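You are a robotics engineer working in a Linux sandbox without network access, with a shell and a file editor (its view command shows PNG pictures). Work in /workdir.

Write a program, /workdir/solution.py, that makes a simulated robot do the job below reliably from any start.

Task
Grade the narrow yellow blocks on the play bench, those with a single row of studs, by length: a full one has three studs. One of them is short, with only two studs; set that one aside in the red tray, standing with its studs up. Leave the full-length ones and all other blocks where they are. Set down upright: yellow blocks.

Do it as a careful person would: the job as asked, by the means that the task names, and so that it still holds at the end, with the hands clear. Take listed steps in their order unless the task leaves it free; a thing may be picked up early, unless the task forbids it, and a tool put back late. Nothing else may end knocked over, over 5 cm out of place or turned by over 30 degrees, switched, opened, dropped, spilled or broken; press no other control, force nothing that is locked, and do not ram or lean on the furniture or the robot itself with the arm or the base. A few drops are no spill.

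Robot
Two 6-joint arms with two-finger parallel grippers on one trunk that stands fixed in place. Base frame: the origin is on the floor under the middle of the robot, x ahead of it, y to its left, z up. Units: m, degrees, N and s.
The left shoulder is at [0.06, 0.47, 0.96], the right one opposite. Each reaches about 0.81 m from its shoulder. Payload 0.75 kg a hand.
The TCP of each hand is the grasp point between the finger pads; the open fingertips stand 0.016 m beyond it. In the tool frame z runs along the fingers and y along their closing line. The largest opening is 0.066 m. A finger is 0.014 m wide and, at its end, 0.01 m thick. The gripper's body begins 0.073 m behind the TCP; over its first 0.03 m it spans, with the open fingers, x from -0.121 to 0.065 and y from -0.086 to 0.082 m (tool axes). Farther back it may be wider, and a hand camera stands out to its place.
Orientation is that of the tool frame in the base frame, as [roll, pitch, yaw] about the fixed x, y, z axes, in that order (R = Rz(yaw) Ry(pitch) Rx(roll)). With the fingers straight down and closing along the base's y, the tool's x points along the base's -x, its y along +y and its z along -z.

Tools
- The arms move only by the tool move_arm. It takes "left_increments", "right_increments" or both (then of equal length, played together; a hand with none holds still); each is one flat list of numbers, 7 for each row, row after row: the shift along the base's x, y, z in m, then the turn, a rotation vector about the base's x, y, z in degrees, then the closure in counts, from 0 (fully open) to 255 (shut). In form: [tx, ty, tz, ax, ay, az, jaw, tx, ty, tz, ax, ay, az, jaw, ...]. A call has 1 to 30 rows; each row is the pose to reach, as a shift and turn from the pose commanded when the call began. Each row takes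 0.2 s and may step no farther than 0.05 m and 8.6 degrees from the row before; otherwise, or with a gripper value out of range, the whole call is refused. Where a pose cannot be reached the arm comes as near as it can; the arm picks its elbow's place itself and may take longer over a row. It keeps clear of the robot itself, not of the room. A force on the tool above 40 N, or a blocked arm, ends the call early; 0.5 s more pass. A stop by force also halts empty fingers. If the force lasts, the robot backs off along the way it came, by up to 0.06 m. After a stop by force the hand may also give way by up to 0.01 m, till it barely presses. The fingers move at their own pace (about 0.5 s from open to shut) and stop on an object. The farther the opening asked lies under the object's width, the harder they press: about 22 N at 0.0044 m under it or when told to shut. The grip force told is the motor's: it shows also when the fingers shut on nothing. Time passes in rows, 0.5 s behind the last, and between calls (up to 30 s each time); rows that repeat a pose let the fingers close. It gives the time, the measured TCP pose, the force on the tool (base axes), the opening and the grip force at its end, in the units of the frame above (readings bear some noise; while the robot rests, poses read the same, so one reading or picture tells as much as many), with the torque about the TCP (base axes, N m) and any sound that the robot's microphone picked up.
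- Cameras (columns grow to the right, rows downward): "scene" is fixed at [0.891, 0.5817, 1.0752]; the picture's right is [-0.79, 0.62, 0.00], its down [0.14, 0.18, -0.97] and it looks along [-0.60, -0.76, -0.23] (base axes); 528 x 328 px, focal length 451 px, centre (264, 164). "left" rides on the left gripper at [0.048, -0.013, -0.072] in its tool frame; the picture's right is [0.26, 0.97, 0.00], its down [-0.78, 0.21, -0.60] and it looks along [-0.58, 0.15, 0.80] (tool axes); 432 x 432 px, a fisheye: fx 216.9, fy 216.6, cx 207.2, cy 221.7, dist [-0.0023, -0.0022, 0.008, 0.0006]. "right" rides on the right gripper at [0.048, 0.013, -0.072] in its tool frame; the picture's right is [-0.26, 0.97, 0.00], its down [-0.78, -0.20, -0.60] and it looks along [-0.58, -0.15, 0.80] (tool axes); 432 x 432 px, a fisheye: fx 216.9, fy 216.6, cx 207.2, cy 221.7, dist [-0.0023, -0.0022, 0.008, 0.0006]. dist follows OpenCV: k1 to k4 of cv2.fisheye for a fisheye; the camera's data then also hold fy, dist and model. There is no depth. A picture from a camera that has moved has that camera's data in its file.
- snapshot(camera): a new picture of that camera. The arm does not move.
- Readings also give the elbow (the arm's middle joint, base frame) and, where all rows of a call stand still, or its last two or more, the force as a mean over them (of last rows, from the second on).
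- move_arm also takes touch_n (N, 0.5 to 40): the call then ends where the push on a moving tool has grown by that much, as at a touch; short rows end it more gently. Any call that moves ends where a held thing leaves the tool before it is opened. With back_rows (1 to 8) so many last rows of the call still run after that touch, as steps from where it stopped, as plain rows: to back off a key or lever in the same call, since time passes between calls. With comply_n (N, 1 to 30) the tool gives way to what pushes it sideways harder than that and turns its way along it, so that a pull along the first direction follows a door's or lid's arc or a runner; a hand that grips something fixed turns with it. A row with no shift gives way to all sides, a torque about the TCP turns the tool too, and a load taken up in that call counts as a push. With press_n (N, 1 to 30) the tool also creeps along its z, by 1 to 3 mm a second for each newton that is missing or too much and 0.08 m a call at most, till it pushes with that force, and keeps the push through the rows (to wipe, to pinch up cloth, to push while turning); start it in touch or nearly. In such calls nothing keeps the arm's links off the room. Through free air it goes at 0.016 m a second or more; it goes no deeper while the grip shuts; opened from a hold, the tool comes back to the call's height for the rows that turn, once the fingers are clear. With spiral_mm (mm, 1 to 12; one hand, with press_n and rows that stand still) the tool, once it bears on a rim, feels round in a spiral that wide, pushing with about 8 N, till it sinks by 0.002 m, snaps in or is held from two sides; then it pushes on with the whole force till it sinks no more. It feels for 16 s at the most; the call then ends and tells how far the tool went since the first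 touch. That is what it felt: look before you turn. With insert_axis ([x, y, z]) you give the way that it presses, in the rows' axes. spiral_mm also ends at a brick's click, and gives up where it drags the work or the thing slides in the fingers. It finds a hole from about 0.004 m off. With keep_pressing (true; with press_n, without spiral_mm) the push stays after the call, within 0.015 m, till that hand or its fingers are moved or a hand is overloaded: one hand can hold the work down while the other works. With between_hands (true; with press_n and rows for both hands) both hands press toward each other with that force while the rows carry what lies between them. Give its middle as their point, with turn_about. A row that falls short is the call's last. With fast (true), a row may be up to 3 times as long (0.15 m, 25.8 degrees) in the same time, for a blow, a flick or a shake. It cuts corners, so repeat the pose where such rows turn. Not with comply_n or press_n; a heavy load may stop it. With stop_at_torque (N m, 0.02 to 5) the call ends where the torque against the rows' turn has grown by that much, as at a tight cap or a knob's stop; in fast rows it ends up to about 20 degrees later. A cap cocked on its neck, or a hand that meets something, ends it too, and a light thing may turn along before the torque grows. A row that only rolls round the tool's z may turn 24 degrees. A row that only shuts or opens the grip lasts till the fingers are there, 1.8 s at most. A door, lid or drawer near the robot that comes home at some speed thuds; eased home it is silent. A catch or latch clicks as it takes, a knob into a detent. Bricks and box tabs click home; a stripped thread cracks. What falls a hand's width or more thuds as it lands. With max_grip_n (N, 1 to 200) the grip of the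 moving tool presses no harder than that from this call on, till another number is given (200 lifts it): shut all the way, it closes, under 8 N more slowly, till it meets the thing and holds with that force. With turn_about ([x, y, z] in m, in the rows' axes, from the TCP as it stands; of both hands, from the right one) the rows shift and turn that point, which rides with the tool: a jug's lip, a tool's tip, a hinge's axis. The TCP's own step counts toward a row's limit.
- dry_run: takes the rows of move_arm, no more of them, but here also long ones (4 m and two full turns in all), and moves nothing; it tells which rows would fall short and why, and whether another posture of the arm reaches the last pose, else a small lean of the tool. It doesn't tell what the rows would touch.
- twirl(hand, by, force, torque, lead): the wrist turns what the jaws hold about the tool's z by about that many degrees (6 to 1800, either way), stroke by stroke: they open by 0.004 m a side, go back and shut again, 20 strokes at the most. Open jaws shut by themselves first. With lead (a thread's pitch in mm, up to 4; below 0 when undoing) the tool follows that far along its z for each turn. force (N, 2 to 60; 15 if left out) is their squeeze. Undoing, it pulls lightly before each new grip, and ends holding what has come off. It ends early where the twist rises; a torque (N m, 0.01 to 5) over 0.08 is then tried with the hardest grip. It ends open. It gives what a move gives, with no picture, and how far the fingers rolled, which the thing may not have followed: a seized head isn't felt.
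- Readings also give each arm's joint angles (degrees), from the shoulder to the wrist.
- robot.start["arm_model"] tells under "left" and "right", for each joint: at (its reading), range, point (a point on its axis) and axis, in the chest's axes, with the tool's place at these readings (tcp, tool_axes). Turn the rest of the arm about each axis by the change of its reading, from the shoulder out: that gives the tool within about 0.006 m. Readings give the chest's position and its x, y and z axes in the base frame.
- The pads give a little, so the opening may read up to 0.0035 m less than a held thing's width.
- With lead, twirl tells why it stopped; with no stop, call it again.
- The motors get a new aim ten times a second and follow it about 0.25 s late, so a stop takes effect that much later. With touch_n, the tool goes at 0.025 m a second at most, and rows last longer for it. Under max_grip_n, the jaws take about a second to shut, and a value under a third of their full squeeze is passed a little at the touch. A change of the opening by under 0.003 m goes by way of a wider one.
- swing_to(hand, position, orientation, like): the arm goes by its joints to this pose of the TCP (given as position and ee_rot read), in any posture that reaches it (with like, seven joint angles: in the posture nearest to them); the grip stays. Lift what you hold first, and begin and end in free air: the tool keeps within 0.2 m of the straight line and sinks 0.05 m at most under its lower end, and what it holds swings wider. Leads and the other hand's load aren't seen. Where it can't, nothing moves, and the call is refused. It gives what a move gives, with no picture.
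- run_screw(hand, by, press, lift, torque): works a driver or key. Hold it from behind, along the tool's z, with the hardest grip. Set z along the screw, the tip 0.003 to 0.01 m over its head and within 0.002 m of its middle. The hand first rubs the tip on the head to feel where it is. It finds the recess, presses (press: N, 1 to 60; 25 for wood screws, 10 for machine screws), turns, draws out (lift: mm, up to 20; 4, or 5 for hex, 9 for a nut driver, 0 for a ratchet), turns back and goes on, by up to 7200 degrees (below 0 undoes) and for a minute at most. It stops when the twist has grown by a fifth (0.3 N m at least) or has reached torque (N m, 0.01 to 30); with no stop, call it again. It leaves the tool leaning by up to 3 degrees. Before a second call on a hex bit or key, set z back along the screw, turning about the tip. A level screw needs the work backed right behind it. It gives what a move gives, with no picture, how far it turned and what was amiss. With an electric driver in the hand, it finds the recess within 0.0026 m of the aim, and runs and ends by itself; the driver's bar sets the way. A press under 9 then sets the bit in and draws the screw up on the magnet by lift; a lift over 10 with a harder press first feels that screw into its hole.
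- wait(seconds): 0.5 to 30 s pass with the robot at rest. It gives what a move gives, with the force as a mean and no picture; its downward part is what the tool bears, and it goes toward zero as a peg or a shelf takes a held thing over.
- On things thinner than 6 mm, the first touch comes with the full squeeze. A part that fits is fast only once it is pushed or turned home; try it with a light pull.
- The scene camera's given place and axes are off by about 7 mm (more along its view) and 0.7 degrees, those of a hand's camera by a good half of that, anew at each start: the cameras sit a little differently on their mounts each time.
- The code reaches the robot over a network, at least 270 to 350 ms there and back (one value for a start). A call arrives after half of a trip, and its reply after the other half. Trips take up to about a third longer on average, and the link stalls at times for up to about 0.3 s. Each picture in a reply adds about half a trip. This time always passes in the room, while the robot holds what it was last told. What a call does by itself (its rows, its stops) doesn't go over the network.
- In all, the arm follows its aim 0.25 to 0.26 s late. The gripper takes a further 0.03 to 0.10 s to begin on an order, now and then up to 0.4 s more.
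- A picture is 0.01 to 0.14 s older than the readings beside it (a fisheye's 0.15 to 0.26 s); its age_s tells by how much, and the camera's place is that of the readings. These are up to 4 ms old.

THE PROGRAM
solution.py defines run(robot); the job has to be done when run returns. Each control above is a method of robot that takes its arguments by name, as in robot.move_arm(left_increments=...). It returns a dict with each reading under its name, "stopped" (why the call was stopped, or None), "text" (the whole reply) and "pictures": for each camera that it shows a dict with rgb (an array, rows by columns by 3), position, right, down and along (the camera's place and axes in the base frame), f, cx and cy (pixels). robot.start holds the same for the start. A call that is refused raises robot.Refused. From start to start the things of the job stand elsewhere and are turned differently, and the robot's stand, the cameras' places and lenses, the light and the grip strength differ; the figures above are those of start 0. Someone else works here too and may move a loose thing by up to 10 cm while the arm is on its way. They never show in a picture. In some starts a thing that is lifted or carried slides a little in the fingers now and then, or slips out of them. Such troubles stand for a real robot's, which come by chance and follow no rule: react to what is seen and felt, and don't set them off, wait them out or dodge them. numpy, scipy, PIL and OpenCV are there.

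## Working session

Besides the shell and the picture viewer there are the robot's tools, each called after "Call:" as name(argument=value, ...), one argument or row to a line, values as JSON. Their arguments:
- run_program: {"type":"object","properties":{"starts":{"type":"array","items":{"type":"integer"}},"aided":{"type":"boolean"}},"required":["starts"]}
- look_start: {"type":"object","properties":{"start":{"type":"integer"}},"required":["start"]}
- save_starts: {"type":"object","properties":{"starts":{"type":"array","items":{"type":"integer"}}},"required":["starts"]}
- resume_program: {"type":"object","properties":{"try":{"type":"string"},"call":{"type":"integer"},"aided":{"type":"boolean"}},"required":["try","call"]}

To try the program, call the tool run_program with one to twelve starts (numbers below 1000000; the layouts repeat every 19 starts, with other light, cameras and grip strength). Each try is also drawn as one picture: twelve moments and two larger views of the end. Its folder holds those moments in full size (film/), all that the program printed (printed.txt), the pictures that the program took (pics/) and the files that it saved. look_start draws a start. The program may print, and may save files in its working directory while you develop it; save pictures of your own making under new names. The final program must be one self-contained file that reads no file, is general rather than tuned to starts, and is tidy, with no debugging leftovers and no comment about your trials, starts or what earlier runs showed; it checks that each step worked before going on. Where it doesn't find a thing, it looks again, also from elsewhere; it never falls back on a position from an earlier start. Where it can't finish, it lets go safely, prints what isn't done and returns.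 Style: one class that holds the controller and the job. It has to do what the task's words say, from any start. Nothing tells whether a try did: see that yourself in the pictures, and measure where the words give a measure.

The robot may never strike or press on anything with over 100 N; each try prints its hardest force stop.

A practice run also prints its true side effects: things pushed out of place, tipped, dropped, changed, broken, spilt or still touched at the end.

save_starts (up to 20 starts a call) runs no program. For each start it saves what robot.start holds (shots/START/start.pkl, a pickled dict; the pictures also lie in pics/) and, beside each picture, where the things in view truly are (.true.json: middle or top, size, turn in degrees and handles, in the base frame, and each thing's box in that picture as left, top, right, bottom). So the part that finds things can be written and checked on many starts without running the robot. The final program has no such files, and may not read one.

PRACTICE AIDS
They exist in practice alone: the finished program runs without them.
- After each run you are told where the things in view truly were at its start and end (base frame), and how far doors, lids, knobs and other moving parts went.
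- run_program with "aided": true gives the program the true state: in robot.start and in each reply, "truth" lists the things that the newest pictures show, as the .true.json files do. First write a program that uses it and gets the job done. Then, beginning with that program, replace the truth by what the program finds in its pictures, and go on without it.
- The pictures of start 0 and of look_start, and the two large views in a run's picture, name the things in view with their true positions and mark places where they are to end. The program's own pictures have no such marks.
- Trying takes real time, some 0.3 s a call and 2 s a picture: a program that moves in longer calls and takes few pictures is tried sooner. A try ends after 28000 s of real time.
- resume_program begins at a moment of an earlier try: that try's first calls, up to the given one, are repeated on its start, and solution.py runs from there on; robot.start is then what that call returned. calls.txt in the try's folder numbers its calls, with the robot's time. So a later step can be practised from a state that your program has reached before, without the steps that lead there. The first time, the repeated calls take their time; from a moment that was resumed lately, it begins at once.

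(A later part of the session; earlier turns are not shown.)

```bash
cd /workdir; ls; ls dev; wc -l dev/main.py; sed -n 1,420p dev/main.py
```

```text
dev
pics
runs
shots
solution.py
start0
base.py
calib.pkl
calib.py
col.py
col2.py
col3.py
col4.py
col5.py
dataset.py
e1.py
e2.py
e3.py
e4.py
e5.py
e6.py
e7.py
e8.py
e9.py
ed.py
edit1.py
edit2.py
edit3.py
edit4.py
edit5.py
ev.py
ev2.py
ev3.py
f1.py
f2.py
f3.py
f4.py
f5.py
fric.py
fric2.py
hook.py
kin.py
m0.png
m1.png
m2.png
m3.png
main.py
main_v1.py
main_v2.py
main_v3.py
main_v4.py
main_v5.py
main_v6.py
mont.py
ov.py
p1.py
p1_vision.py
p2.py
p3.py
p4.py
r1.py
r2.py
rv.py
shape.py
sheet.png
sheet.py
stage_hook.py
sum.sh
summ.py
t1.py
t1_0.pkl
t1_1.pkl
t1r.py
t2.py
t3.py
t3_before.txt
touch_hook.py
v.png
vis0.py
z.png
1166 dev/main.py
"""Set the short (two-stud) narrow yellow block upright in the red tray.

Things are found by fitting their outlines to the hand cameras' pictures. A small search over
grasps and resting places picks the hand, and adds stops on the bench where one arm cannot reach
both block and tray or where the block has to be stood up again. Lengths are in metres, angles in
degrees.
"""
from types import SimpleNamespace

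import cv2
import numpy as np
from scipy.optimize import least_squares
from scipy.spatial.transform import Rotation

# The things. Every close look measures the bench's height anew, starting from BENCH_Z.
BENCH_Z = 0.76
PITCH = 0.033                   # stud spacing, and the width of a narrow block
BODY_HEIGHT = 0.0385
BLOCK_HEIGHT = 0.058
STUD_WIDTH = 0.028
TRAY_HALF = np.array([0.095, 0.0775])
TRAY_HEIGHT = 0.05
TRAY_FLOOR = 0.004
TRAY_WALL = 0.012               # from the rim's outer edge in to the floor
CLUTTER_HEIGHT = 0.065
WORK_AREA = np.array([[0.2, -0.85], [0.95, 0.65]])
CELL = 0.0025
EDGE_SPILL = 0.3                # pixels by which a colour mask overshoots an edge

# The robot. Joints: azimuth, shoulder, elbow, forearm roll, wrist pitch, tool roll.
HANDS = ("right", "left")
SHOULDER = {"right": np.array([0.06, -0.47, 0.96]), "left": np.array([0.06, 0.47, 0.96])}
PARKED = {"right": np.array([0.28, -0.45, 1.06]), "left": np.array([0.28, 0.45, 1.06])}
UPPER_ARM, FOREARM, WRIST_TO_TCP = 0.3059, 0.3, 0.1997
STRETCH = 0.578                 # the wrist stays this near the shoulder
JOINT_RANGE = np.array([[-120, -60, 0, -110, 25, -160], [120, 77, 150, 110, 115, 160]])
JOINT_PLAY = np.array([0.08, 0.85, 0.4, 0.12, 0.15, 0.1])   # how far a joint trails its command
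PLATFORM_X, PLATFORM_Z = 0.19, 0.845
OPENING = 0.066
TIP_POINTS = 24

# The moves.
TRAVEL_GAP = 0.03               # kept over everything while the hand travels
VIEW_HEIGHT = 0.15
WAY_OUT_LIFT = 0.01
BRISK, GENTLE = 0.03, 0.01      # length of a row
SURVEY = [(x, y) for x in (0.42, 0.6) for y in (-0.15, 0.1, -0.4, 0.35)]
NEARBY = [(0.07, 0), (0.04, 0.07), (0.04, -0.07), (-0.04, 0.05), (-0.04, -0.05), (0.11, 0.05), (0.11, -0.05)]
REGRASP_COST, WORST_COST = 3.0, 200.0
MOST_ROUNDS, MOST_LOOKS = 14, 110

UP = np.array([0.0, 0.0, 1.0])
FINGERS_DOWN = np.diag([-1.0, 1.0, -1.0])


# ---------------------------------------------------------------- geometry

def turn(axis, degrees):
    """Rotation matrix (or a stack of them) about one of the axes 'x', 'y', 'z'."""
    angle = np.radians(degrees)
    i, j, k = np.roll([0, 1, 2], -"xyz".index(axis))
    matrix = np.zeros(np.shape(angle) + (3, 3))
    matrix[..., i, i] = 1.0
    matrix[..., j, j] = matrix[..., k, k] = np.cos(angle)
    matrix[..., k, j] = np.sin(angle)
    matrix[..., j, k] = -np.sin(angle)
    return matrix


def spin(vector):
    return Rotation.from_rotvec(vector, degrees=True).as_matrix()


def rotvec(matrix):
    return Rotation.from_matrix(matrix).as_rotvec(degrees=True)


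def length(vectors):
    return np.sqrt(np.square(vectors).sum(-1))


def unit(vectors):
    return vectors / (length(vectors)[..., None] + 1e-12)


def acos(cosine):
    return np.degrees(np.arccos(np.clip(cosine, -1, 1)))


def atan(y, x):
    return np.degrees(np.arctan2(y, x))


def corner(a, b, opposite):
    """Angle between the sides a and b of a triangle."""
    return acos((a * a + b * b - opposite * opposite) / (2 * a * b))


def angle_between(rot, other):
    return acos(((rot * other).sum((-1, -2)) - 1) / 2)


def placed(points, pos, rot):
    """Points of a body in the base frame, for one pose of it or a stack of poses."""
    return points @ np.swapaxes(rot, -1, -2) + pos[..., None, :]


def grid(xs, ys):
    return np.stack(np.meshgrid(xs, ys, indexing="ij"), axis=-1)


def records(rows, *names):
    """A table of rows as one array for each named column."""
    return SimpleNamespace(**{name: np.array(column) for name, column in zip(names, zip(*rows))})


def select(table, index):
    return SimpleNamespace(**{name: np.asarray(column)[index] for name, column in vars(table).items()})


# ---------------------------------------------------------------- shapes

def rounded_rectangle(half_x, half_y, radius, z, per_corner=5):
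    quarter = np.repeat(np.arange(4), per_corner) * np.pi / 2
    angle = quarter + np.tile(np.linspace(0, np.pi / 2, per_corner), 4)
    return np.column_stack([
        np.sign(np.cos(quarter + np.pi / 4)) * (half_x - radius) + radius * np.cos(angle),
        np.sign(np.sin(quarter + np.pi / 4)) * (half_y - radius) + radius * np.sin(angle),
        np.full(len(angle), z)])


def block_shape(along, across):
    """Convex parts of a block; origin in the middle of its base, x along it, z to the studs."""
    body = np.vstack([rounded_rectangle(along * PITCH / 2, across * PITCH / 2, 0.002, z, 2)
                      for z in (0.0, BODY_HEIGHT)])
    stud = np.vstack([rounded_rectangle(r, r, r - 0.002, z, 4) for r, z in
                      ((STUD_WIDTH / 2, BODY_HEIGHT), (STUD_WIDTH / 2, BLOCK_HEIGHT - 0.0025),
                       (0.012, BLOCK_HEIGHT))])
    return [body] + [stud + [(i - (along - 1) / 2) * PITCH, (j - (across - 1) / 2) * PITCH, 0.0]
                     for i in range(along) for j in range(across)]


SHAPES = {
    "short": block_shape(2, 1),
    "full": block_shape(3, 1),
    "square": block_shape(2, 2),
    "tray": [np.vstack([rounded_rectangle(*TRAY_HALF, 0.019, TRAY_HEIGHT - z) for z in (0, 0.005)]),
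             np.vstack([rounded_rectangle(*TRAY_HALF - 0.004, 0.015, TRAY_HEIGHT),
                        rounded_rectangle(*TRAY_HALF - TRAY_WALL, 0.012, 0.0)])],
    "fingertips": [np.array([(x, side * (OPENING / 2 + thick), z) for x, thick, z in (
        (0.008, 0, 0.013), (0.0168, 0, -0.027), (0.0168, 0.017, -0.027),
        (-0.001, 0, 0.013), (-0.0087, 0, -0.027), (-0.0087, 0.017, -0.027))]) for side in (-1, 1)],
}
CORNERS = {kind: np.vstack(parts) for kind, parts in SHAPES.items()}
BLOCK_BOX = np.array([(x, y, z) for x in (-PITCH, 0, PITCH) for y in (-PITCH / 2, PITCH / 2)
                      for z in (0, BLOCK_HEIGHT)])
RESTS = {"upright": np.eye(3), "on its side": turn("x", 90),
         "on end": turn("y", 90), "upside down": turn("x", 180)}
YELLOW_KINDS = [("short", rest) for rest in RESTS] + [
    ("full", "upright"), ("full", "on its side"), ("square", "upright")]


def resting_pose(kind, rest, place, yaw):
    """Pose of a thing that rests with the middle of its footprint at place."""
    corners = CORNERS[kind] @ RESTS[rest].T
    anchor = (corners.min(0) + corners.max(0)) / 2
    anchor[2] = corners[:, 2].min()
    heading = turn("z", yaw)
    return place - heading @ anchor, heading @ RESTS[rest]


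def headings(rest):
    """Yaws that cover all the ways in which a thing with this rest can be turned."""
    return np.arange(0, 180 if rest in ("upright", "upside down") else 360, 15)


def resting(kind, rest, place, yaw):
    pos, rot = resting_pose(kind, rest, place, yaw)
    return SimpleNamespace(kind=kind, rest=rest, place=place, yaw=yaw, pos=pos, rot=rot)


def past_corner(a, b):
    """Signed distance from the corner region in which both a and b are below 0."""
    return np.sqrt(np.maximum(a, 0) ** 2 + np.maximum(b, 0) ** 2) + np.minimum(np.maximum(a, b), 0)


def beyond_rim(tray, x, y):
    """How far points lie outside the tray's rim, seen from above; below 0 within it."""
    x, y, radius = x - tray.pos[0], y - tray.pos[1], 0.019
    return past_corner(*(np.abs(x * axis[0] + y * axis[1]) - (half - radius)
                         for axis, half in zip(tray.rot.T, TRAY_HALF))) - radius


def hand_shape(opening):
    """Points on the outside of the gripper in the tool frame; the first TIP_POINTS are its fingertips."""
    profile = np.array([(-0.048, 0.025, -0.042, 0.027), (-0.024, 0.018, -0.03, 0.02), (-0.012, 0.015, -0.023, 0.016),
                        (0.0, 0.012, -0.016, 0.013), (0.016, 0.007, -0.007, 0.01)]).T
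    levels = [[np.interp(z, profile[0], column) for column in profile] for z in np.linspace(0.016, -0.048, 13)]
    return np.array(
        [(x, side * (opening / 2 + thick), z) for z, front, back, thick in levels
         for x in (front, (front + back) / 2, back) for side in (-1, 1)]
        + [(x, y, -0.073) for x in (-0.04, 0.04) for y in np.linspace(-0.086, 0.086, 5)]
        + [(x, y, z) for x, z in ((0.065, -0.066), (0.07, -0.1), (-0.08, -0.075), (-0.121, -0.078))
           for y in (-0.025, 0.025)]
        + [(x, y, -WRIST_TO_TCP) for x in (-0.04, 0.04) for y in (-0.04, 0.04)])


def grasp_table():
    """Tool poses in the block's frame, with the width gripped and a cost for the weaker holds."""
    def across(tilts):
        return (turn("z", [0, 180])[:, None] @ turn("y", 180 + tilts)).reshape(-1, 3, 3)
    all_round, from_above = across(np.arange(0, 360, 7.5)), across(np.arange(-45, 46, 7.5))
    table = [((0, 0, 0.027), rot, PITCH, 0.0) for rot in all_round]
    table += [(BLOCK_HEIGHT / 2 * UP - np.copysign([PITCH / 2, 0.006, 0], rot[:, 2]), rot, BLOCK_HEIGHT, 2.0)
              for rot in turn("x", 90) @ all_round]
    # Where there is little room beside the block: near an end, higher up, or by the studs.
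    for x, z, width, cost in ((0.018, 0.029, PITCH, 3), (0, 0.037, PITCH, 3), (0.018, 0.037, PITCH, 6),
                              (0.025, 0.029, PITCH, 8), (0, 0.044, PITCH, 8), (PITCH / 2, 0.059, STUD_WIDTH, 22)):
        table += [((end, 0, z), rot, width, cost) for rot in from_above for end in {x, -x}]
    table += [((0, 0, 0.01), rot, PITCH, 8) for rot in RESTS["upside down"] @ from_above]
    table += [((0, 0, 0.059), rot, PITCH + STUD_WIDTH, 28) for rot in turn("z", 90) @ from_above]
    return records(table, "pos", "rot", "width", "cost")


GRASPS = grasp_table()
FIRM = select(GRASPS, GRASPS.cost < 3)


# ---------------------------------------------------------------- arm

def arm_joints(hand, pos, rot):
    wrist = pos - WRIST_TO_TCP * rot[..., 2] - SHOULDER[hand]
    azimuth, slope = atan(wrist[..., 1], wrist[..., 0]), acos(unit(wrist)[..., 2])
    upper = slope - corner(UPPER_ARM, length(wrist), FOREARM)
    fore = slope + corner(FOREARM, length(wrist), UPPER_ARM)
    m = np.swapaxes(turn("z", azimuth) @ turn("y", fore), -1, -2) @ rot
    return np.stack([azimuth, upper, fore - upper, atan(m[..., 1, 2], m[..., 0, 2]),
                     acos(m[..., 2, 2]), atan(m[..., 2, 1], -m[..., 2, 0])], axis=-1)


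def tool_pose(hand, joints):
    azimuth, shoulder, elbow, twist, pitch, roll = np.moveaxis(joints, -1, 0)
    upper = turn("z", azimuth) @ turn("y", shoulder)
    fore = upper @ turn("y", elbow)
    rot = fore @ turn("z", twist) @ turn("y", pitch) @ turn("z", roll)
    return SHOULDER[hand] + (UPPER_ARM * upper + FOREARM * fore + WRIST_TO_TCP * rot)[..., 2], rot


def within_reach(hand, pos, rot):
    """The tool's orientation, slanted outward as far as it takes to reach pos, and that slant."""
    outward = pos - SHOULDER[hand]
    slant = np.maximum(acos((unit(outward) * rot[..., 2]).sum(-1))
                       - corner(length(outward), WRIST_TO_TCP, STRETCH), 0)
    return spin(unit(np.cross(rot[..., 2], outward)) * slant[..., None]) @ rot, slant


# ---------------------------------------------------------------- pictures

def grow(mask, radius):
    disc = cv2.getStructuringElement(cv2.MORPH_ELLIPSE, (2 * radius + 1, 2 * radius + 1))
    return cv2.dilate(mask.astype(np.uint8), disc) > 0


def mend(mask, radius):
    """A mask with its narrow gaps closed."""
    return ~grow(~grow(mask, radius), radius)


def trim(mask, radius):
    """A mask without its thin parts."""
    return ~mend(~mask, radius)


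def signed_distance(mask):
    """For each pixel the distance to the nearest one across the mask's edge; below 0 on the mask."""
    outside, inside = (cv2.distanceTransform(side.astype(np.uint8), cv2.DIST_L2, 5) for side in (~mask, mask))
    return outside - inside


def lens_radius(picture, radians):
    """Distance from the picture's centre, in focal lengths, of a ray at this angle."""
    if picture.get("model") != "fisheye":
        return np.tan(np.minimum(radians, 1.5))
    return radians * (1 + sum(k * radians ** (2 * i + 2) for i, k in enumerate(picture["dist"])))


def colour_masks(rgb):
    """Masks of the colours that matter; yellow is judged against the bench's wood."""
    r, g, b = np.moveaxis(cv2.GaussianBlur(rgb.astype(np.float32), (0, 0), 0.6), 2, 0)
    warm, rich = (r - g) / (r + 8), (g - b) / (g + 8)
    overexposed = np.interp(r, [235, 252], [0, 0.15])
    yellow = rich - np.maximum(np.abs(warm), overexposed) - 2 * np.maximum(g - r - 5, 0) / (g + 8)
    wood = (r - b > 40) & (warm > 0.05) & (warm < 0.3) & (yellow > 0) & (yellow < 0.4)
    wood_warm, wood_rich, wood_yellow = (np.median(np.append(level[wood], usual))
                                         for level, usual in ((warm, 0.2), (rich, 0.4), (yellow, 0.2)))
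    cool = np.maximum(g, b) - r > 0.25 * np.maximum(g, b) + 12
    # Fingers, and blue or green things, may hide an outline: they count neither for nor against it.
    hidden = (r - b < 0.3 * np.percentile(r - b, 80)) & (r < 200) | cool
    hidden[[0, -1]] = hidden[:, [0, -1]] = True
    yellow = mend(trim((yellow > wood_yellow + 0.16) & ~hidden, 1), 1)
    red = mend((warm - np.maximum(rich, 0) > 0.1) & ~hidden, 2)
    yellow |= grow(yellow, 1) & grow(red, 2) & ~red
    # Yellow in the tray's red light is orange, and cannot be told from the room's floor.
    orange = trim((warm > wood_warm + 0.14) & (rich > wood_rich + 0.14) & ~yellow & ~red, 2)
    return {"yellow": yellow, "red": red, "orange": orange, "cool": cool, "hidden": hidden}


def make_view(picture, pivot, lean):
    """Rays and colour masks of a picture whose camera is truly turned by lean about pivot."""
    rows, columns = picture["rgb"].shape[:2]
    focal = np.array([picture["f"], picture.get("fy", picture["f"])])
    centre = np.array([picture["cx"], picture["cy"]]) - 0.5
    plane = (np.dstack(np.meshgrid(np.arange(columns), np.arange(rows))) - centre) / focal
    angles = np.linspace(0, 1.5, 1500)
    angle = np.interp(length(plane), lens_radius(picture, angles), angles)
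    rays = np.dstack([unit(plane) * np.sin(angle)[..., None], np.cos(angle)])
    axes = spin(lean) @ spin(rotvec(np.column_stack([picture[k] for k in ("right", "down", "along")])))
    return SimpleNamespace(
        picture=picture, focal=focal, centre=centre, rays=rays @ axes.T, axes=axes, pivot=pivot,
        position=pivot + spin(lean) @ (picture["position"] - pivot), mask=colour_masks(picture["rgb"]))


def sample(view, mask, points):
    """Whether these points appear on a mask of the picture."""
    local = unit((points - view.position) @ view.axes)
    radius = lens_radius(view.picture, np.arccos(np.clip(local[..., 2], 0, 1)))
    pixels = np.rint(unit(local[..., :2]) * radius[..., None] * view.focal + view.centre).astype(int)
    inside = (local[..., 2] > 0.1) & np.all((pixels >= 0) & (pixels < mask.shape[::-1]), axis=-1)
    pixels[~inside] = 0
    return inside & mask[pixels[..., 1], pixels[..., 0]]


def outline_distance(kind, offset, rot, rays):
    """Signed angle (radians) from each ray to the outline of a thing at offset from the camera."""
    middle = unit(offset + rot @ CORNERS[kind].mean(0))
    across = unit(np.array([middle[2], 0.0, -middle[0]]))
    basis = np.column_stack([across, np.cross(middle, across), middle])
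    distance = np.full(len(rays), np.inf)
    for part in SHAPES[kind]:
        corners = (part @ rot.T + offset) @ basis
        plane = corners[:, :2] / np.maximum(corners[:, 2:], 0.003)
        hull = cv2.convexHull(plane.astype(np.float32), returnPoints=False).ravel()
        (x0, y0), (x1, y1) = plane[hull].T, plane[np.roll(hull, -1)].T
        normals = unit(np.column_stack([y1 - y0, x0 - x1, x1 * y0 - x0 * y1]))
        distance = np.minimum(distance, (normals @ basis.T @ rays.T).max(axis=0))
    return distance


def silhouette(view, kind, pos, rot):
    corners = unit(placed(CORNERS[kind], pos, rot) - view.position)
    middle = unit(corners.mean(0))
    inside = view.rays @ middle >= (corners @ middle).min()
    inside[inside] = outline_distance(kind, pos - view.position, rot, view.rays[inside]) < 0
    return inside


def blobs(mask, least):
    """The filled patches of a mask that have at least so many pixels, largest first."""
    contours, _ = cv2.findContours(mask.astype(np.uint8), cv2.RETR_EXTERNAL, cv2.CHAIN_APPROX_NONE)
    return [cv2.drawContours(np.zeros(mask.shape, np.uint8), [c], -1, 1, -1) > 0
            for c in sorted(contours, key=cv2.contourArea, reverse=True) if cv2.contourArea(c) >= least]


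def edge_rays(view, blob, usable):
    """Rays just inside and just outside a blob's edge, with their distances from it in pixels."""
    depth = signed_distance(blob) + np.where(blob, 0.35, -0.35) + EDGE_SPILL
    chosen = np.flatnonzero((np.abs(np.abs(depth) - 1.6) < 0.5) & usable)
    if len(chosen) < 30:
        return None
    chosen = np.random.default_rng(0).permutation(chosen)[:500]
    return SimpleNamespace(rays=view.rays.reshape(-1, 3)[chosen], depth=depth.ravel()[chosen])


def edge_patch(view, colour, blob):
    """A blob with the visible part of its edge; None if too little of that shows."""
    blocked = view.mask["hidden"] | view.mask[colour] | view.mask["yellow"]
    unknown = blocked | view.mask["orange"] if colour == "yellow" else blocked
    known = ~grow(unknown & ~blob, 1)
    edge = edge_rays(view, blob, ~grow(~known, 4))
    return edge and SimpleNamespace(**vars(edge), size=np.sqrt(blob.sum()), blob=blob, known=known, open=~blocked)


def edge_errors(view, patch, kind, pos, rot, reach):
    """Residuals whose norm is about the outline's mean error in pixels; none counts beyond reach."""
    errors = outline_distance(kind, pos - view.position, rot, patch.rays) * view.focal[0] - patch.depth
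    return errors / np.sqrt((1 + (errors / reach) ** 2) * len(errors))


def robust_fit(errors, count, reaches):
    """Least squares over parameters that are scaled to their expected spread, narrowing the reach."""
    scaled = np.zeros(count)
    for reach in reaches:
        result = least_squares(lambda x: np.append(errors(x, reach), x), scaled, ftol=1e-3, max_nfev=20)
        scaled = result.x
    return scaled, 2 * result.cost


def fit_mount(view, tool):
    """How far a hand's camera sits from its given place, in tool axes, judged by the open fingertips."""
    tips = unit(placed(np.array([part[0] for part in SHAPES["fingertips"]]), view.pivot, tool) - view.position)
    near = (view.rays @ tips.T).max(-1) > np.cos(0.16)
    edge = edge_rays(view, view.mask["hidden"] & ~view.mask["cool"], near & ~grow(view.mask["cool"], 3))
    if not edge:
        return None

    def errors(scaled, reach):
        return 20 * edge_errors(view, edge, "fingertips", view.pivot - tool @ scaled * 0.005, tool, reach)
    scaled, cost = robust_fit(errors, 3, (10, 4, 1.5))
    return SimpleNamespace(shift=scaled * 0.005, cost=cost)


def fit_outline(view, patch, kind, rest, place, yaw, spread, reaches):
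    """Place and yaw of a resting thing, with the further lean of the camera that they imply.

    spread says how far x, y, z, yaw and the two parts of the lean may be off. Of the fitted outline,
    'filled' is the share of its inside that has the colour, 'backed' the share that shows as an edge.
    """
    def shown(x):
        pos, rot = resting_pose(kind, rest, place + x[:3], yaw + x[3])
        back = turn("x", -x[4]) @ turn("y", -x[5])
```

```bash
cd /workdir; sed -n 420,800p dev/main.py
```

```text
        back = turn("x", -x[4]) @ turn("y", -x[5])
        return view.pivot + back @ (pos - view.pivot), back @ rot

    scaled, cost = robust_fit(lambda scaled, reach: 8 * edge_errors(
        view, patch, kind, *shown(scaled * spread), reach), 6, reaches)
    x = scaled * spread
    drawn = silhouette(view, kind, *shown(x))
    both = (drawn & patch.blob & patch.known).sum()
    return SimpleNamespace(
        **vars(resting(kind, rest, place + x[:3], yaw + x[3])), shown=shown(x),
        lean=np.append(x[4:], 0), cost=cost, size=np.sqrt(drawn.sum()), blob=patch.blob,
        overlap=both / max(((drawn | patch.blob) & patch.known).sum(), 1),
        filled=both / max((drawn & patch.known).sum(), 1), backed=border_share(grow(drawn, 3), patch.open))


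def border_share(region, mask):
    """The share of a region's border that lies on a mask."""
    contours, _ = cv2.findContours(region.astype(np.uint8), cv2.RETR_EXTERNAL, cv2.CHAIN_APPROX_NONE)
    if not contours:
        return 0.0
    columns, rows = np.vstack(contours)[:, 0].T
    return mask[rows, columns].mean()


def locate(view, blob):
    """Rough place of a blob on the bench, and its area in square metres; None if it is far off."""
    ray = unit(view.rays[blob].mean(0))
    distance = (BENCH_Z + 0.028 - view.position[2]) / min(ray[2], -0.01)
    xy = (view.position + distance * ray)[:2]
    if np.any(xy < WORK_AREA[0]) or np.any(xy > WORK_AREA[1]):
        return None, 0.0
    return np.append(xy, BENCH_Z), blob.sum() * (distance / view.focal[0]) ** 2


def identify(view, patch, kinds, place, lean_spread):
    """The fit of that (kind, rest) among kinds which explains a patch near place best."""
    guesses = []
    for kind, rest in kinds:
        yaws = headings(rest)
        errors = np.array([length(edge_errors(view, patch, kind, *resting_pose(kind, rest, place, yaw),
                                              patch.size / 3)) for yaw in yaws])
        dips = np.flatnonzero((errors <= np.roll(errors, 1)) & (errors <= np.roll(errors, -1)))
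        guesses += [(errors[i], kind, rest, yaws[i]) for i in dips]
    settings = (0.06, 0.06, 0.01, 60, lean_spread, lean_spread), (patch.size / 3, 3)
    best = cheapest(fit_outline(view, patch, kind, rest, place, yaw, *settings)
                    for _, kind, rest, yaw in sorted(guesses)[:8])
    place = np.append(best.place[:2], BENCH_Z)
    return cheapest([best] + [fit_outline(view, patch, best.kind, best.rest, place, best.yaw + angle, *settings)
                              for angle in (0, 90)])


def cheapest(fits):
    return min(fits, key=lambda fit: fit.cost, default=None)


def refit(view, colour, last, turns=(0,)):
    """Fit a thing near its last pose, though it is partly hidden or runs into others of its colour."""
    pieces = blobs(view.mask[colour] & grow(silhouette(view, last.kind, last.pos, last.rot), 30), 50)
    patch = pieces and edge_patch(view, colour, np.any(pieces, axis=0))
    if not patch:
        return None

    def misfit(guess):
        pose = resting_pose(last.kind, last.rest, *guess)
        errors = edge_errors(view, patch, last.kind, *pose, 5)
        return length(errors) * (1 + length(guess[0] - last.place))
    shifts = grid(*[np.linspace(-0.02, 0.02, 7)] * 2).reshape(-1, 2) @ np.eye(2, 3)
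    guess = min(((last.place + shift, last.yaw + angle) for shift in shifts for angle in turns), key=misfit)
    return fit_outline(view, patch, last.kind, last.rest, *guess, (0.01, 0.01, 0.004, 6, 1.5, 1.5), (5, 2.5))


def no_third_stud(view, bare, fit):
    """Whether bare ground shows at both ends of a block, where a full one would go on."""
    pos, rot = fit.shown
    own = grow(silhouette(view, "short", pos, rot), 2)
    ends = [end for end in (rot[:, 0], -rot[:, 0]) if end[2] > -0.5]
    return all((silhouette(view, "full", pos + PITCH / 2 * end, rot) & bare & ~own).sum() > 0.05 * own.sum()
               for end in ends)


# ---------------------------------------------------------------- the job

class BlockGrader:
    """Drives the arms, keeps what they have seen, and does the job."""

    def __init__(self, robot):
        self.robot = robot
        self.readings = robot.start
        self.jaw = dict.fromkeys(HANDS, 0)
        self.lead = {hand: np.zeros(6) for hand in HANDS}   # joint commands less joint angles
        self.lean = {hand: np.zeros(3) for hand in HANDS}   # true turn of the tool from the read one
        self.mount = {hand: SimpleNamespace(shift=np.zeros(3), cost=320) for hand in HANDS}
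        self.hand = HANDS[0]                                # the hand at work; the other is parked
        self.grasp = None                                   # the tool in the held block's frame
        self.taken_from = None                              # the tool's pose when it gripped
        self.block = self.tray = None
        self.bench_z = BENCH_Z
        self.on_bench = []                                  # points at which something has stood
        self.hints = {"block": [], "tray": []}              # (doubt, place) worth a closer look
        self.untouched = False                              # the block since it was last made out
        self.fallen = False                                 # the block since it was last set down
        self.misses = []                                    # targets that have led nowhere
        self.looks = 0
        self.trouble = "the job took too many tries"        # why the last step failed
        self.cells = grid(*(np.arange(low, high, CELL) for low, high in WORK_AREA.T))
        self.free = np.zeros(self.cells.shape[:2], bool)
        self.clutter = np.zeros(self.cells.shape[:2], bool)
        self.spacing = np.ones(self.cells.shape[:2])        # distance from the clutter

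    # ------------------------------------------------------------ moving

    def pose(self, hand):
        """Where the TCP is and how the tool is truly turned."""
        rot = Rotation.from_euler("xyz", self.readings[hand + "_ee_rot"], degrees=True).as_matrix()
        return np.array(self.readings[hand + "_position"]), spin(self.lean[hand]) @ rot

    def held_pose(self):
        tcp, tool = self.pose(self.hand)
        rot = tool @ self.grasp.rot.T
        return tcp - rot @ self.grasp.pos, rot

    def joints(self, hand, pos, rot):
        return arm_joints(hand, pos, spin(-self.lean[hand]) @ rot)

    def reachable(self, hand, pos, rot):
        rot, slant = within_reach(hand, pos, spin(-self.lean[hand]) @ rot)
        return spin(self.lean[hand]) @ rot, slant

    def send(self, hand, rows):
        """Play rows of shifts and turns; False if the robot ended them early."""
        rows = np.column_stack([rows, np.full(len(rows), self.jaw[hand])])
        self.readings = self.robot.move_arm(**{hand + "_increments": rows.ravel().tolist()})
        if self.readings["stopped"]:
            self.lead[hand] = np.zeros(6)
        if self.grasp:
            self.check_hold()
        return not self.readings["stopped"]

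    def follow(self, hand, pos, rot, step):
        """Run along closely spaced poses, commanding each joint ahead by its play."""
        joints = self.joints(hand, pos, rot)
        leads = [self.lead[hand]]
        for change in np.diff(joints, axis=0):
            leads.append(np.clip(leads[-1] + 4 * change, -JOINT_PLAY, JOINT_PLAY))
        pos, rot = tool_pose(hand, joints + leads)
        effort = np.maximum(length(np.diff(pos, axis=0)) / step, angle_between(rot[1:], rot[:-1]) / 6)
        effort = np.append(0, np.cumsum(effort))
        marks = np.searchsorted(effort, np.linspace(0, effort[-1], int(effort[-1]) + 2))
        marks = np.append(marks, marks[-1])
        for first in range(0, len(marks) - 1, 30):
            origin, rows = marks[first], marks[first + 1:first + 31]
            self.lead[hand] = leads[rows[-1]]
            if not self.send(hand, np.hstack([pos[rows] - pos[origin], rotvec(rot[rows] @ rot[origin].T)])):
                return False
        return True

    def line(self, hand, pos, rot):
        """Poses along a straight line to a goal, the wrist turning as its joints' ranges allow."""
        here, facing = self.pose(hand)
        ends = self.joints(hand, here, facing), self.joints(hand, pos, self.reachable(hand, pos, rot)[0])
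        return np.linspace(here, pos, 300), spin(self.lean[hand]) @ tool_pose(hand, np.linspace(*ends, 300))[1]

    def move(self, hand, pos, rot, step=GENTLE, tolerance=0.003):
        """Go straight to a pose and make up what the arm falls short; False if it is held off."""
        error = np.inf
        for _ in range(3):
            ran = self.follow(hand, *self.line(hand, pos, rot), step)
            miss = self.pose(hand)[0] - pos
            stuck, error = length(miss) > error - 0.002, length(miss)
            if ran and error < tolerance:
                break
            if step <= GENTLE and miss[2] > (0.006 if stuck else 0.013):
                return False
        return error < 2 * tolerance

    def headroom(self, pos, rot):
        """How far the hand, with what it holds, is above the height at which it may travel."""
        points = hand_shape(OPENING)
        if self.grasp:
            points = np.vstack([points, (BLOCK_BOX - self.grasp.pos) @ self.grasp.rot])
        points = placed(points, pos, rot)
        tops = np.interp(points[..., 0] - PLATFORM_X, [0.02, 0.06], [PLATFORM_Z, self.bench_z + CLUTTER_HEIGHT])
        return (points[..., 2] - tops).min(-1) - TRAVEL_GAP

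    def rise(self, hand):
        """Lift the hand straight up to where it may travel."""
        pos, rot = self.pose(hand)
        lift = -self.headroom(pos, rot)
        return lift < 0.008 or self.move(hand, pos + (lift + 0.005) * UP, rot, 2 * GENTLE, 0.01)

    def travel(self, hand, pos, rot):
        """Go to a pose over everything on the bench, ending above it if it is too low."""
        for _ in range(3):
            if not self.rise(hand):
                return False
            way, turns = self.line(hand, pos, rot)
            lift = np.maximum(-self.headroom(way, turns), 0)
            way[:, 2] += np.maximum(lift - np.linspace(lift[0], 0, len(lift)), 0)
            turns[1:] = self.reachable(hand, way[1:], turns[1:])[0]
            if self.follow(hand, way, turns, BRISK) and length(self.pose(hand)[0] - way[-1]) < 0.015:
                return True
        return False

    def set_jaws(self, hand, opening):
        counts = int(np.clip(255 * (1 - opening / OPENING), 0, 255))
        if counts != self.jaw[hand]:
            self.jaw[hand] = counts
            self.send(hand, np.zeros((4, 6)))
        return self.readings[hand + "_gripper_width"]

    def park(self, hand):
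        parked = length(self.pose(hand)[0] - PARKED[hand]) < 0.06
        return parked or self.travel(hand, PARKED[hand], FINGERS_DOWN)

    def use(self, hand):
        """Make this the hand at work, with the other one out of its way."""
        self.hand = hand
        return self.park(HANDS[1 - HANDS.index(hand)])

    # ------------------------------------------------------------ seeing

    def look(self):
        """Study a new picture of the hand at work; returns which of block and tray it showed."""
        self.looks += 1
        if self.looks > MOST_LOOKS:
            raise TimeoutError("the job took too many looks")
        picture = self.robot.snapshot(camera=self.hand)["pictures"][self.hand]
        return self.study(self.hand, picture)

    def calibrated(self, hand, picture):
        """The picture with its camera's place put right by the best view so far of the open fingertips."""
        pivot, tool = self.pose(hand)
        tool = spin(-self.lean[hand]) @ tool
        if self.readings[hand + "_gripper_width"] > OPENING - 0.001:
            fit = fit_mount(make_view(picture, pivot, np.zeros(3)), tool)
            self.mount[hand] = cheapest([self.mount[hand], fit or self.mount[hand]])
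        return {**picture, "position": picture["position"] + tool @ self.mount[hand].shift}

    def study(self, hand, picture):
        picture, pivot = self.calibrated(hand, picture), self.pose(hand)[0]
        view = make_view(picture, pivot, self.lean[hand])
        tray = self.spot_tray(view, 3.0)
        levelled = tray and tray.backed > 0.7 and tray.size > 90 and tray.cost < 60
        if levelled:
            self.lean[hand] = self.lean[hand] + tray.lean
            view = make_view(picture, pivot, self.lean[hand])
        things = view.mask["yellow"] | view.mask["red"] | view.mask["cool"]
        bare = ~(things | view.mask["hidden"])
        if self.tray:
            things &= ~(view.mask["red"] & grow(silhouette(view, "tray", self.tray.pos, self.tray.rot), 12))
        if self.behind_tray(view):
            view.mask["hidden"] |= view.mask["red"]
        block = None if self.grasp else self.spot_block(view, ~(things | view.mask["hidden"]))
        if block:
            things &= ~grow(silhouette(view, "short", *block.shown), 4)
            self.map_bench(make_view(picture, pivot, self.lean[hand] + block.lean), bare, things)
            if block.cost < 30 and not levelled:
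                self.lean[hand] = self.lean[hand] + 0.4 * block.lean
        elif self.grasp:
            self.map_bench(view, bare, things & ~grow(silhouette(view, "short", *self.held_pose()), 40))
        return {name for name, fit in (("block", block), ("tray", tray)) if fit}

    def behind_tray(self, view):
        """Whether the tray's wall may hide the foot of the block from the camera."""
        if not (self.tray and self.block) or self.in_tray():
            return False
        sight = view.position - self.block.place
        foot, at_rim = (beyond_rim(self.tray, *(self.block.place + height / sight[2] * sight)[:2])
                        for height in (0, TRAY_HEIGHT))
        return at_rim < min(foot, 0.03)

    def note_footing(self, view, fit, floor):
        corners = placed(CORNERS[fit.kind], fit.pos, fit.rot)
        self.on_bench += list(corners[corners[:, 2] < fit.place[2] + 0.005, :2])
        if length(fit.place - view.position) < 0.25:
            self.bench_z = fit.place[2] - floor

    def unmoved_tray(self, view):
        fit = self.tray and refit(view, "red", self.tray)
        if not (fit and fit.filled > 0.95 and fit.backed > 0.25 and fit.size > 90):
            return None
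        if fit.backed > 0.45 and fit.cost < 100:
            self.tray = fit
        return fit if length((fit.place - self.tray.place)[:2]) < 0.02 else None

    def spot_tray(self, view, lean_spread):
        """The red tray's fit. A far or partial view only confirms that it stands where it stood."""
        confirmed = self.unmoved_tray(view)
        found = [(*locate(view, blob), blob) for blob in blobs(view.mask["red"], 200)]
        for place, area, _ in [item for item in found if item[1] > 0.006][:2]:
            pieces = [blob for other, size, blob in found if size and length(other - place) < 0.14]
            patch = edge_patch(view, "red", np.any(pieces, axis=0))
            fit = patch and identify(view, patch, [("tray", "upright")], place, lean_spread)
            if (fit and fit.filled > 0.96 and fit.backed > (0.72 if confirmed else 0.6) and fit.cost < 100
                    and length(fit.lean) < 9 and abs(fit.place[2] - BENCH_Z) < 0.03
                    and (fit.size > 90 or not self.tray)):
                self.tray = fit
                self.note_footing(view, fit, 0.0)
                return fit
            self.hints["tray"].append((100 - 2000 * area, place))
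        return confirmed

    def yellow_fits(self, view, lean_spread):
        """Fits of the yellow things that could be the short block, nearest to its last place first."""
        found = [(*locate(view, blob), blob) for blob in blobs(view.mask["yellow"], 120)]
        found = [(place, blob) for place, area, blob in found if 0.0009 < area < 0.008]
        centre = self.block.place if self.block else view.pivot
        for place, blob in sorted(found, key=lambda item: length(item[0] - centre))[:5]:
            patch = edge_patch(view, "yellow", blob)
            fit = patch and identify(view, patch, YELLOW_KINDS, place, lean_spread)
            if fit and fit.kind == "short" and fit.overlap > 0.6:
                yield fit

    def add_hint(self, fit):
        away = length(fit.place - self.block.place) if self.block else (fit.rest != "upright") * 0.2
        self.hints["block"].append((fit.cost + 100 * (1 - fit.backed) + 400 * away, fit.place))

    def lone_block(self, view, ground):
        """A free-standing block whose length the view proves, or which is where the short one was."""
        for fit in self.yellow_fits(view, 2.5):
            away = length(fit.place - self.block.place) if self.block else np.inf
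            clear = (fit.overlap > 0.84 and fit.cost < 100 and fit.size > 38
                     and abs(fit.place[2] - BENCH_Z) < 0.028)
            followed = away < 0.025 and fit.rest == self.block.rest and fit.backed > 0.4
            graded = (fit.backed > 0.7 and (fit.rest == "upright" or away < 0.25)
                      and no_third_stud(view, ground, fit))
            if clear and (followed or graded):
                return fit
            self.add_hint(fit)
        return None

    def unmoved_block(self, view):
        fit = self.untouched and refit(view, "yellow", self.block)
        return fit if fit and fit.filled > 0.92 and fit.backed > 0.4 and fit.size > 38 else None

    def moved_block(self, view, ground):
        """A short block on a part of the bench that was free, however near other yellow things are."""
        newly = self.free & self.covered(view, view.mask["yellow"])
        for cells in blobs(trim(newly, 4), 100)[:2]:
            place = np.append(self.cells[cells].mean(0), self.bench_z)
            fits = [refit(view, "yellow", resting("short", rest, place, 0), headings(rest))
                    for rest in (RESTS if self.fallen else ["upright"])]
            fit = cheapest(filter(None, fits))
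            if (fit and fit.filled > 0.94 and fit.backed > 0.5 and fit.size > 38
                    and self.free[self.footprint(fit, 0)].mean() > 0.7 and no_third_stud(view, ground, fit)):
                return fit
        return None

    def spot_block(self, view, ground):
        fit = self.lone_block(view, ground) or self.unmoved_block(view) or self.moved_block(view, ground)
        if fit:
            self.block, self.untouched = fit, True
            self.note_footing(view, fit, TRAY_FLOOR * self.in_tray())
        return fit

    def footprint(self, block, margin):
        """The cells of the bench under a block."""
        half = np.ptp(BLOCK_BOX @ RESTS[block.rest].T, axis=0)[:2] / 2
        return np.all(np.abs((self.cells - block.place[:2]) @ turn("z", block.yaw)[:2, :2]) < half + margin, -1)

    def against(self, view, mask, height):
        """The cells near the camera whose point at this height over the bench appears on a mask."""
        points = np.dstack([self.cells, np.full(self.free.shape, self.bench_z + height)])
        return (length(points - view.position) < 0.4) & sample(view, mask, points)

    def covered(self, view, things):
        """The cells that the things on a mask may stand on."""
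        return self.against(view, things, 0.004) & self.against(view, things, 0.03)

    def map_bench(self, view, bare, things):
        """Note which cells are free, but for the short block, and which have other things on them."""
        free = self.against(view, bare, 0.004) | self.against(view, bare, 0.03)
        if not self.grasp:
            free |= self.footprint(self.block, 0.004)
        taken = self.covered(view, trim(things, 2)) & ~free
        self.clutter = self.clutter & ~free | taken
        self.free = self.free & ~taken | free
        self.spacing = np.minimum(signed_distance(self.clutter) * CELL, 1.0)

    def in_tray(self):
        return bool(self.tray) and beyond_rim(self.tray, *self.block.place[:2]) < -TRAY_WALL
```

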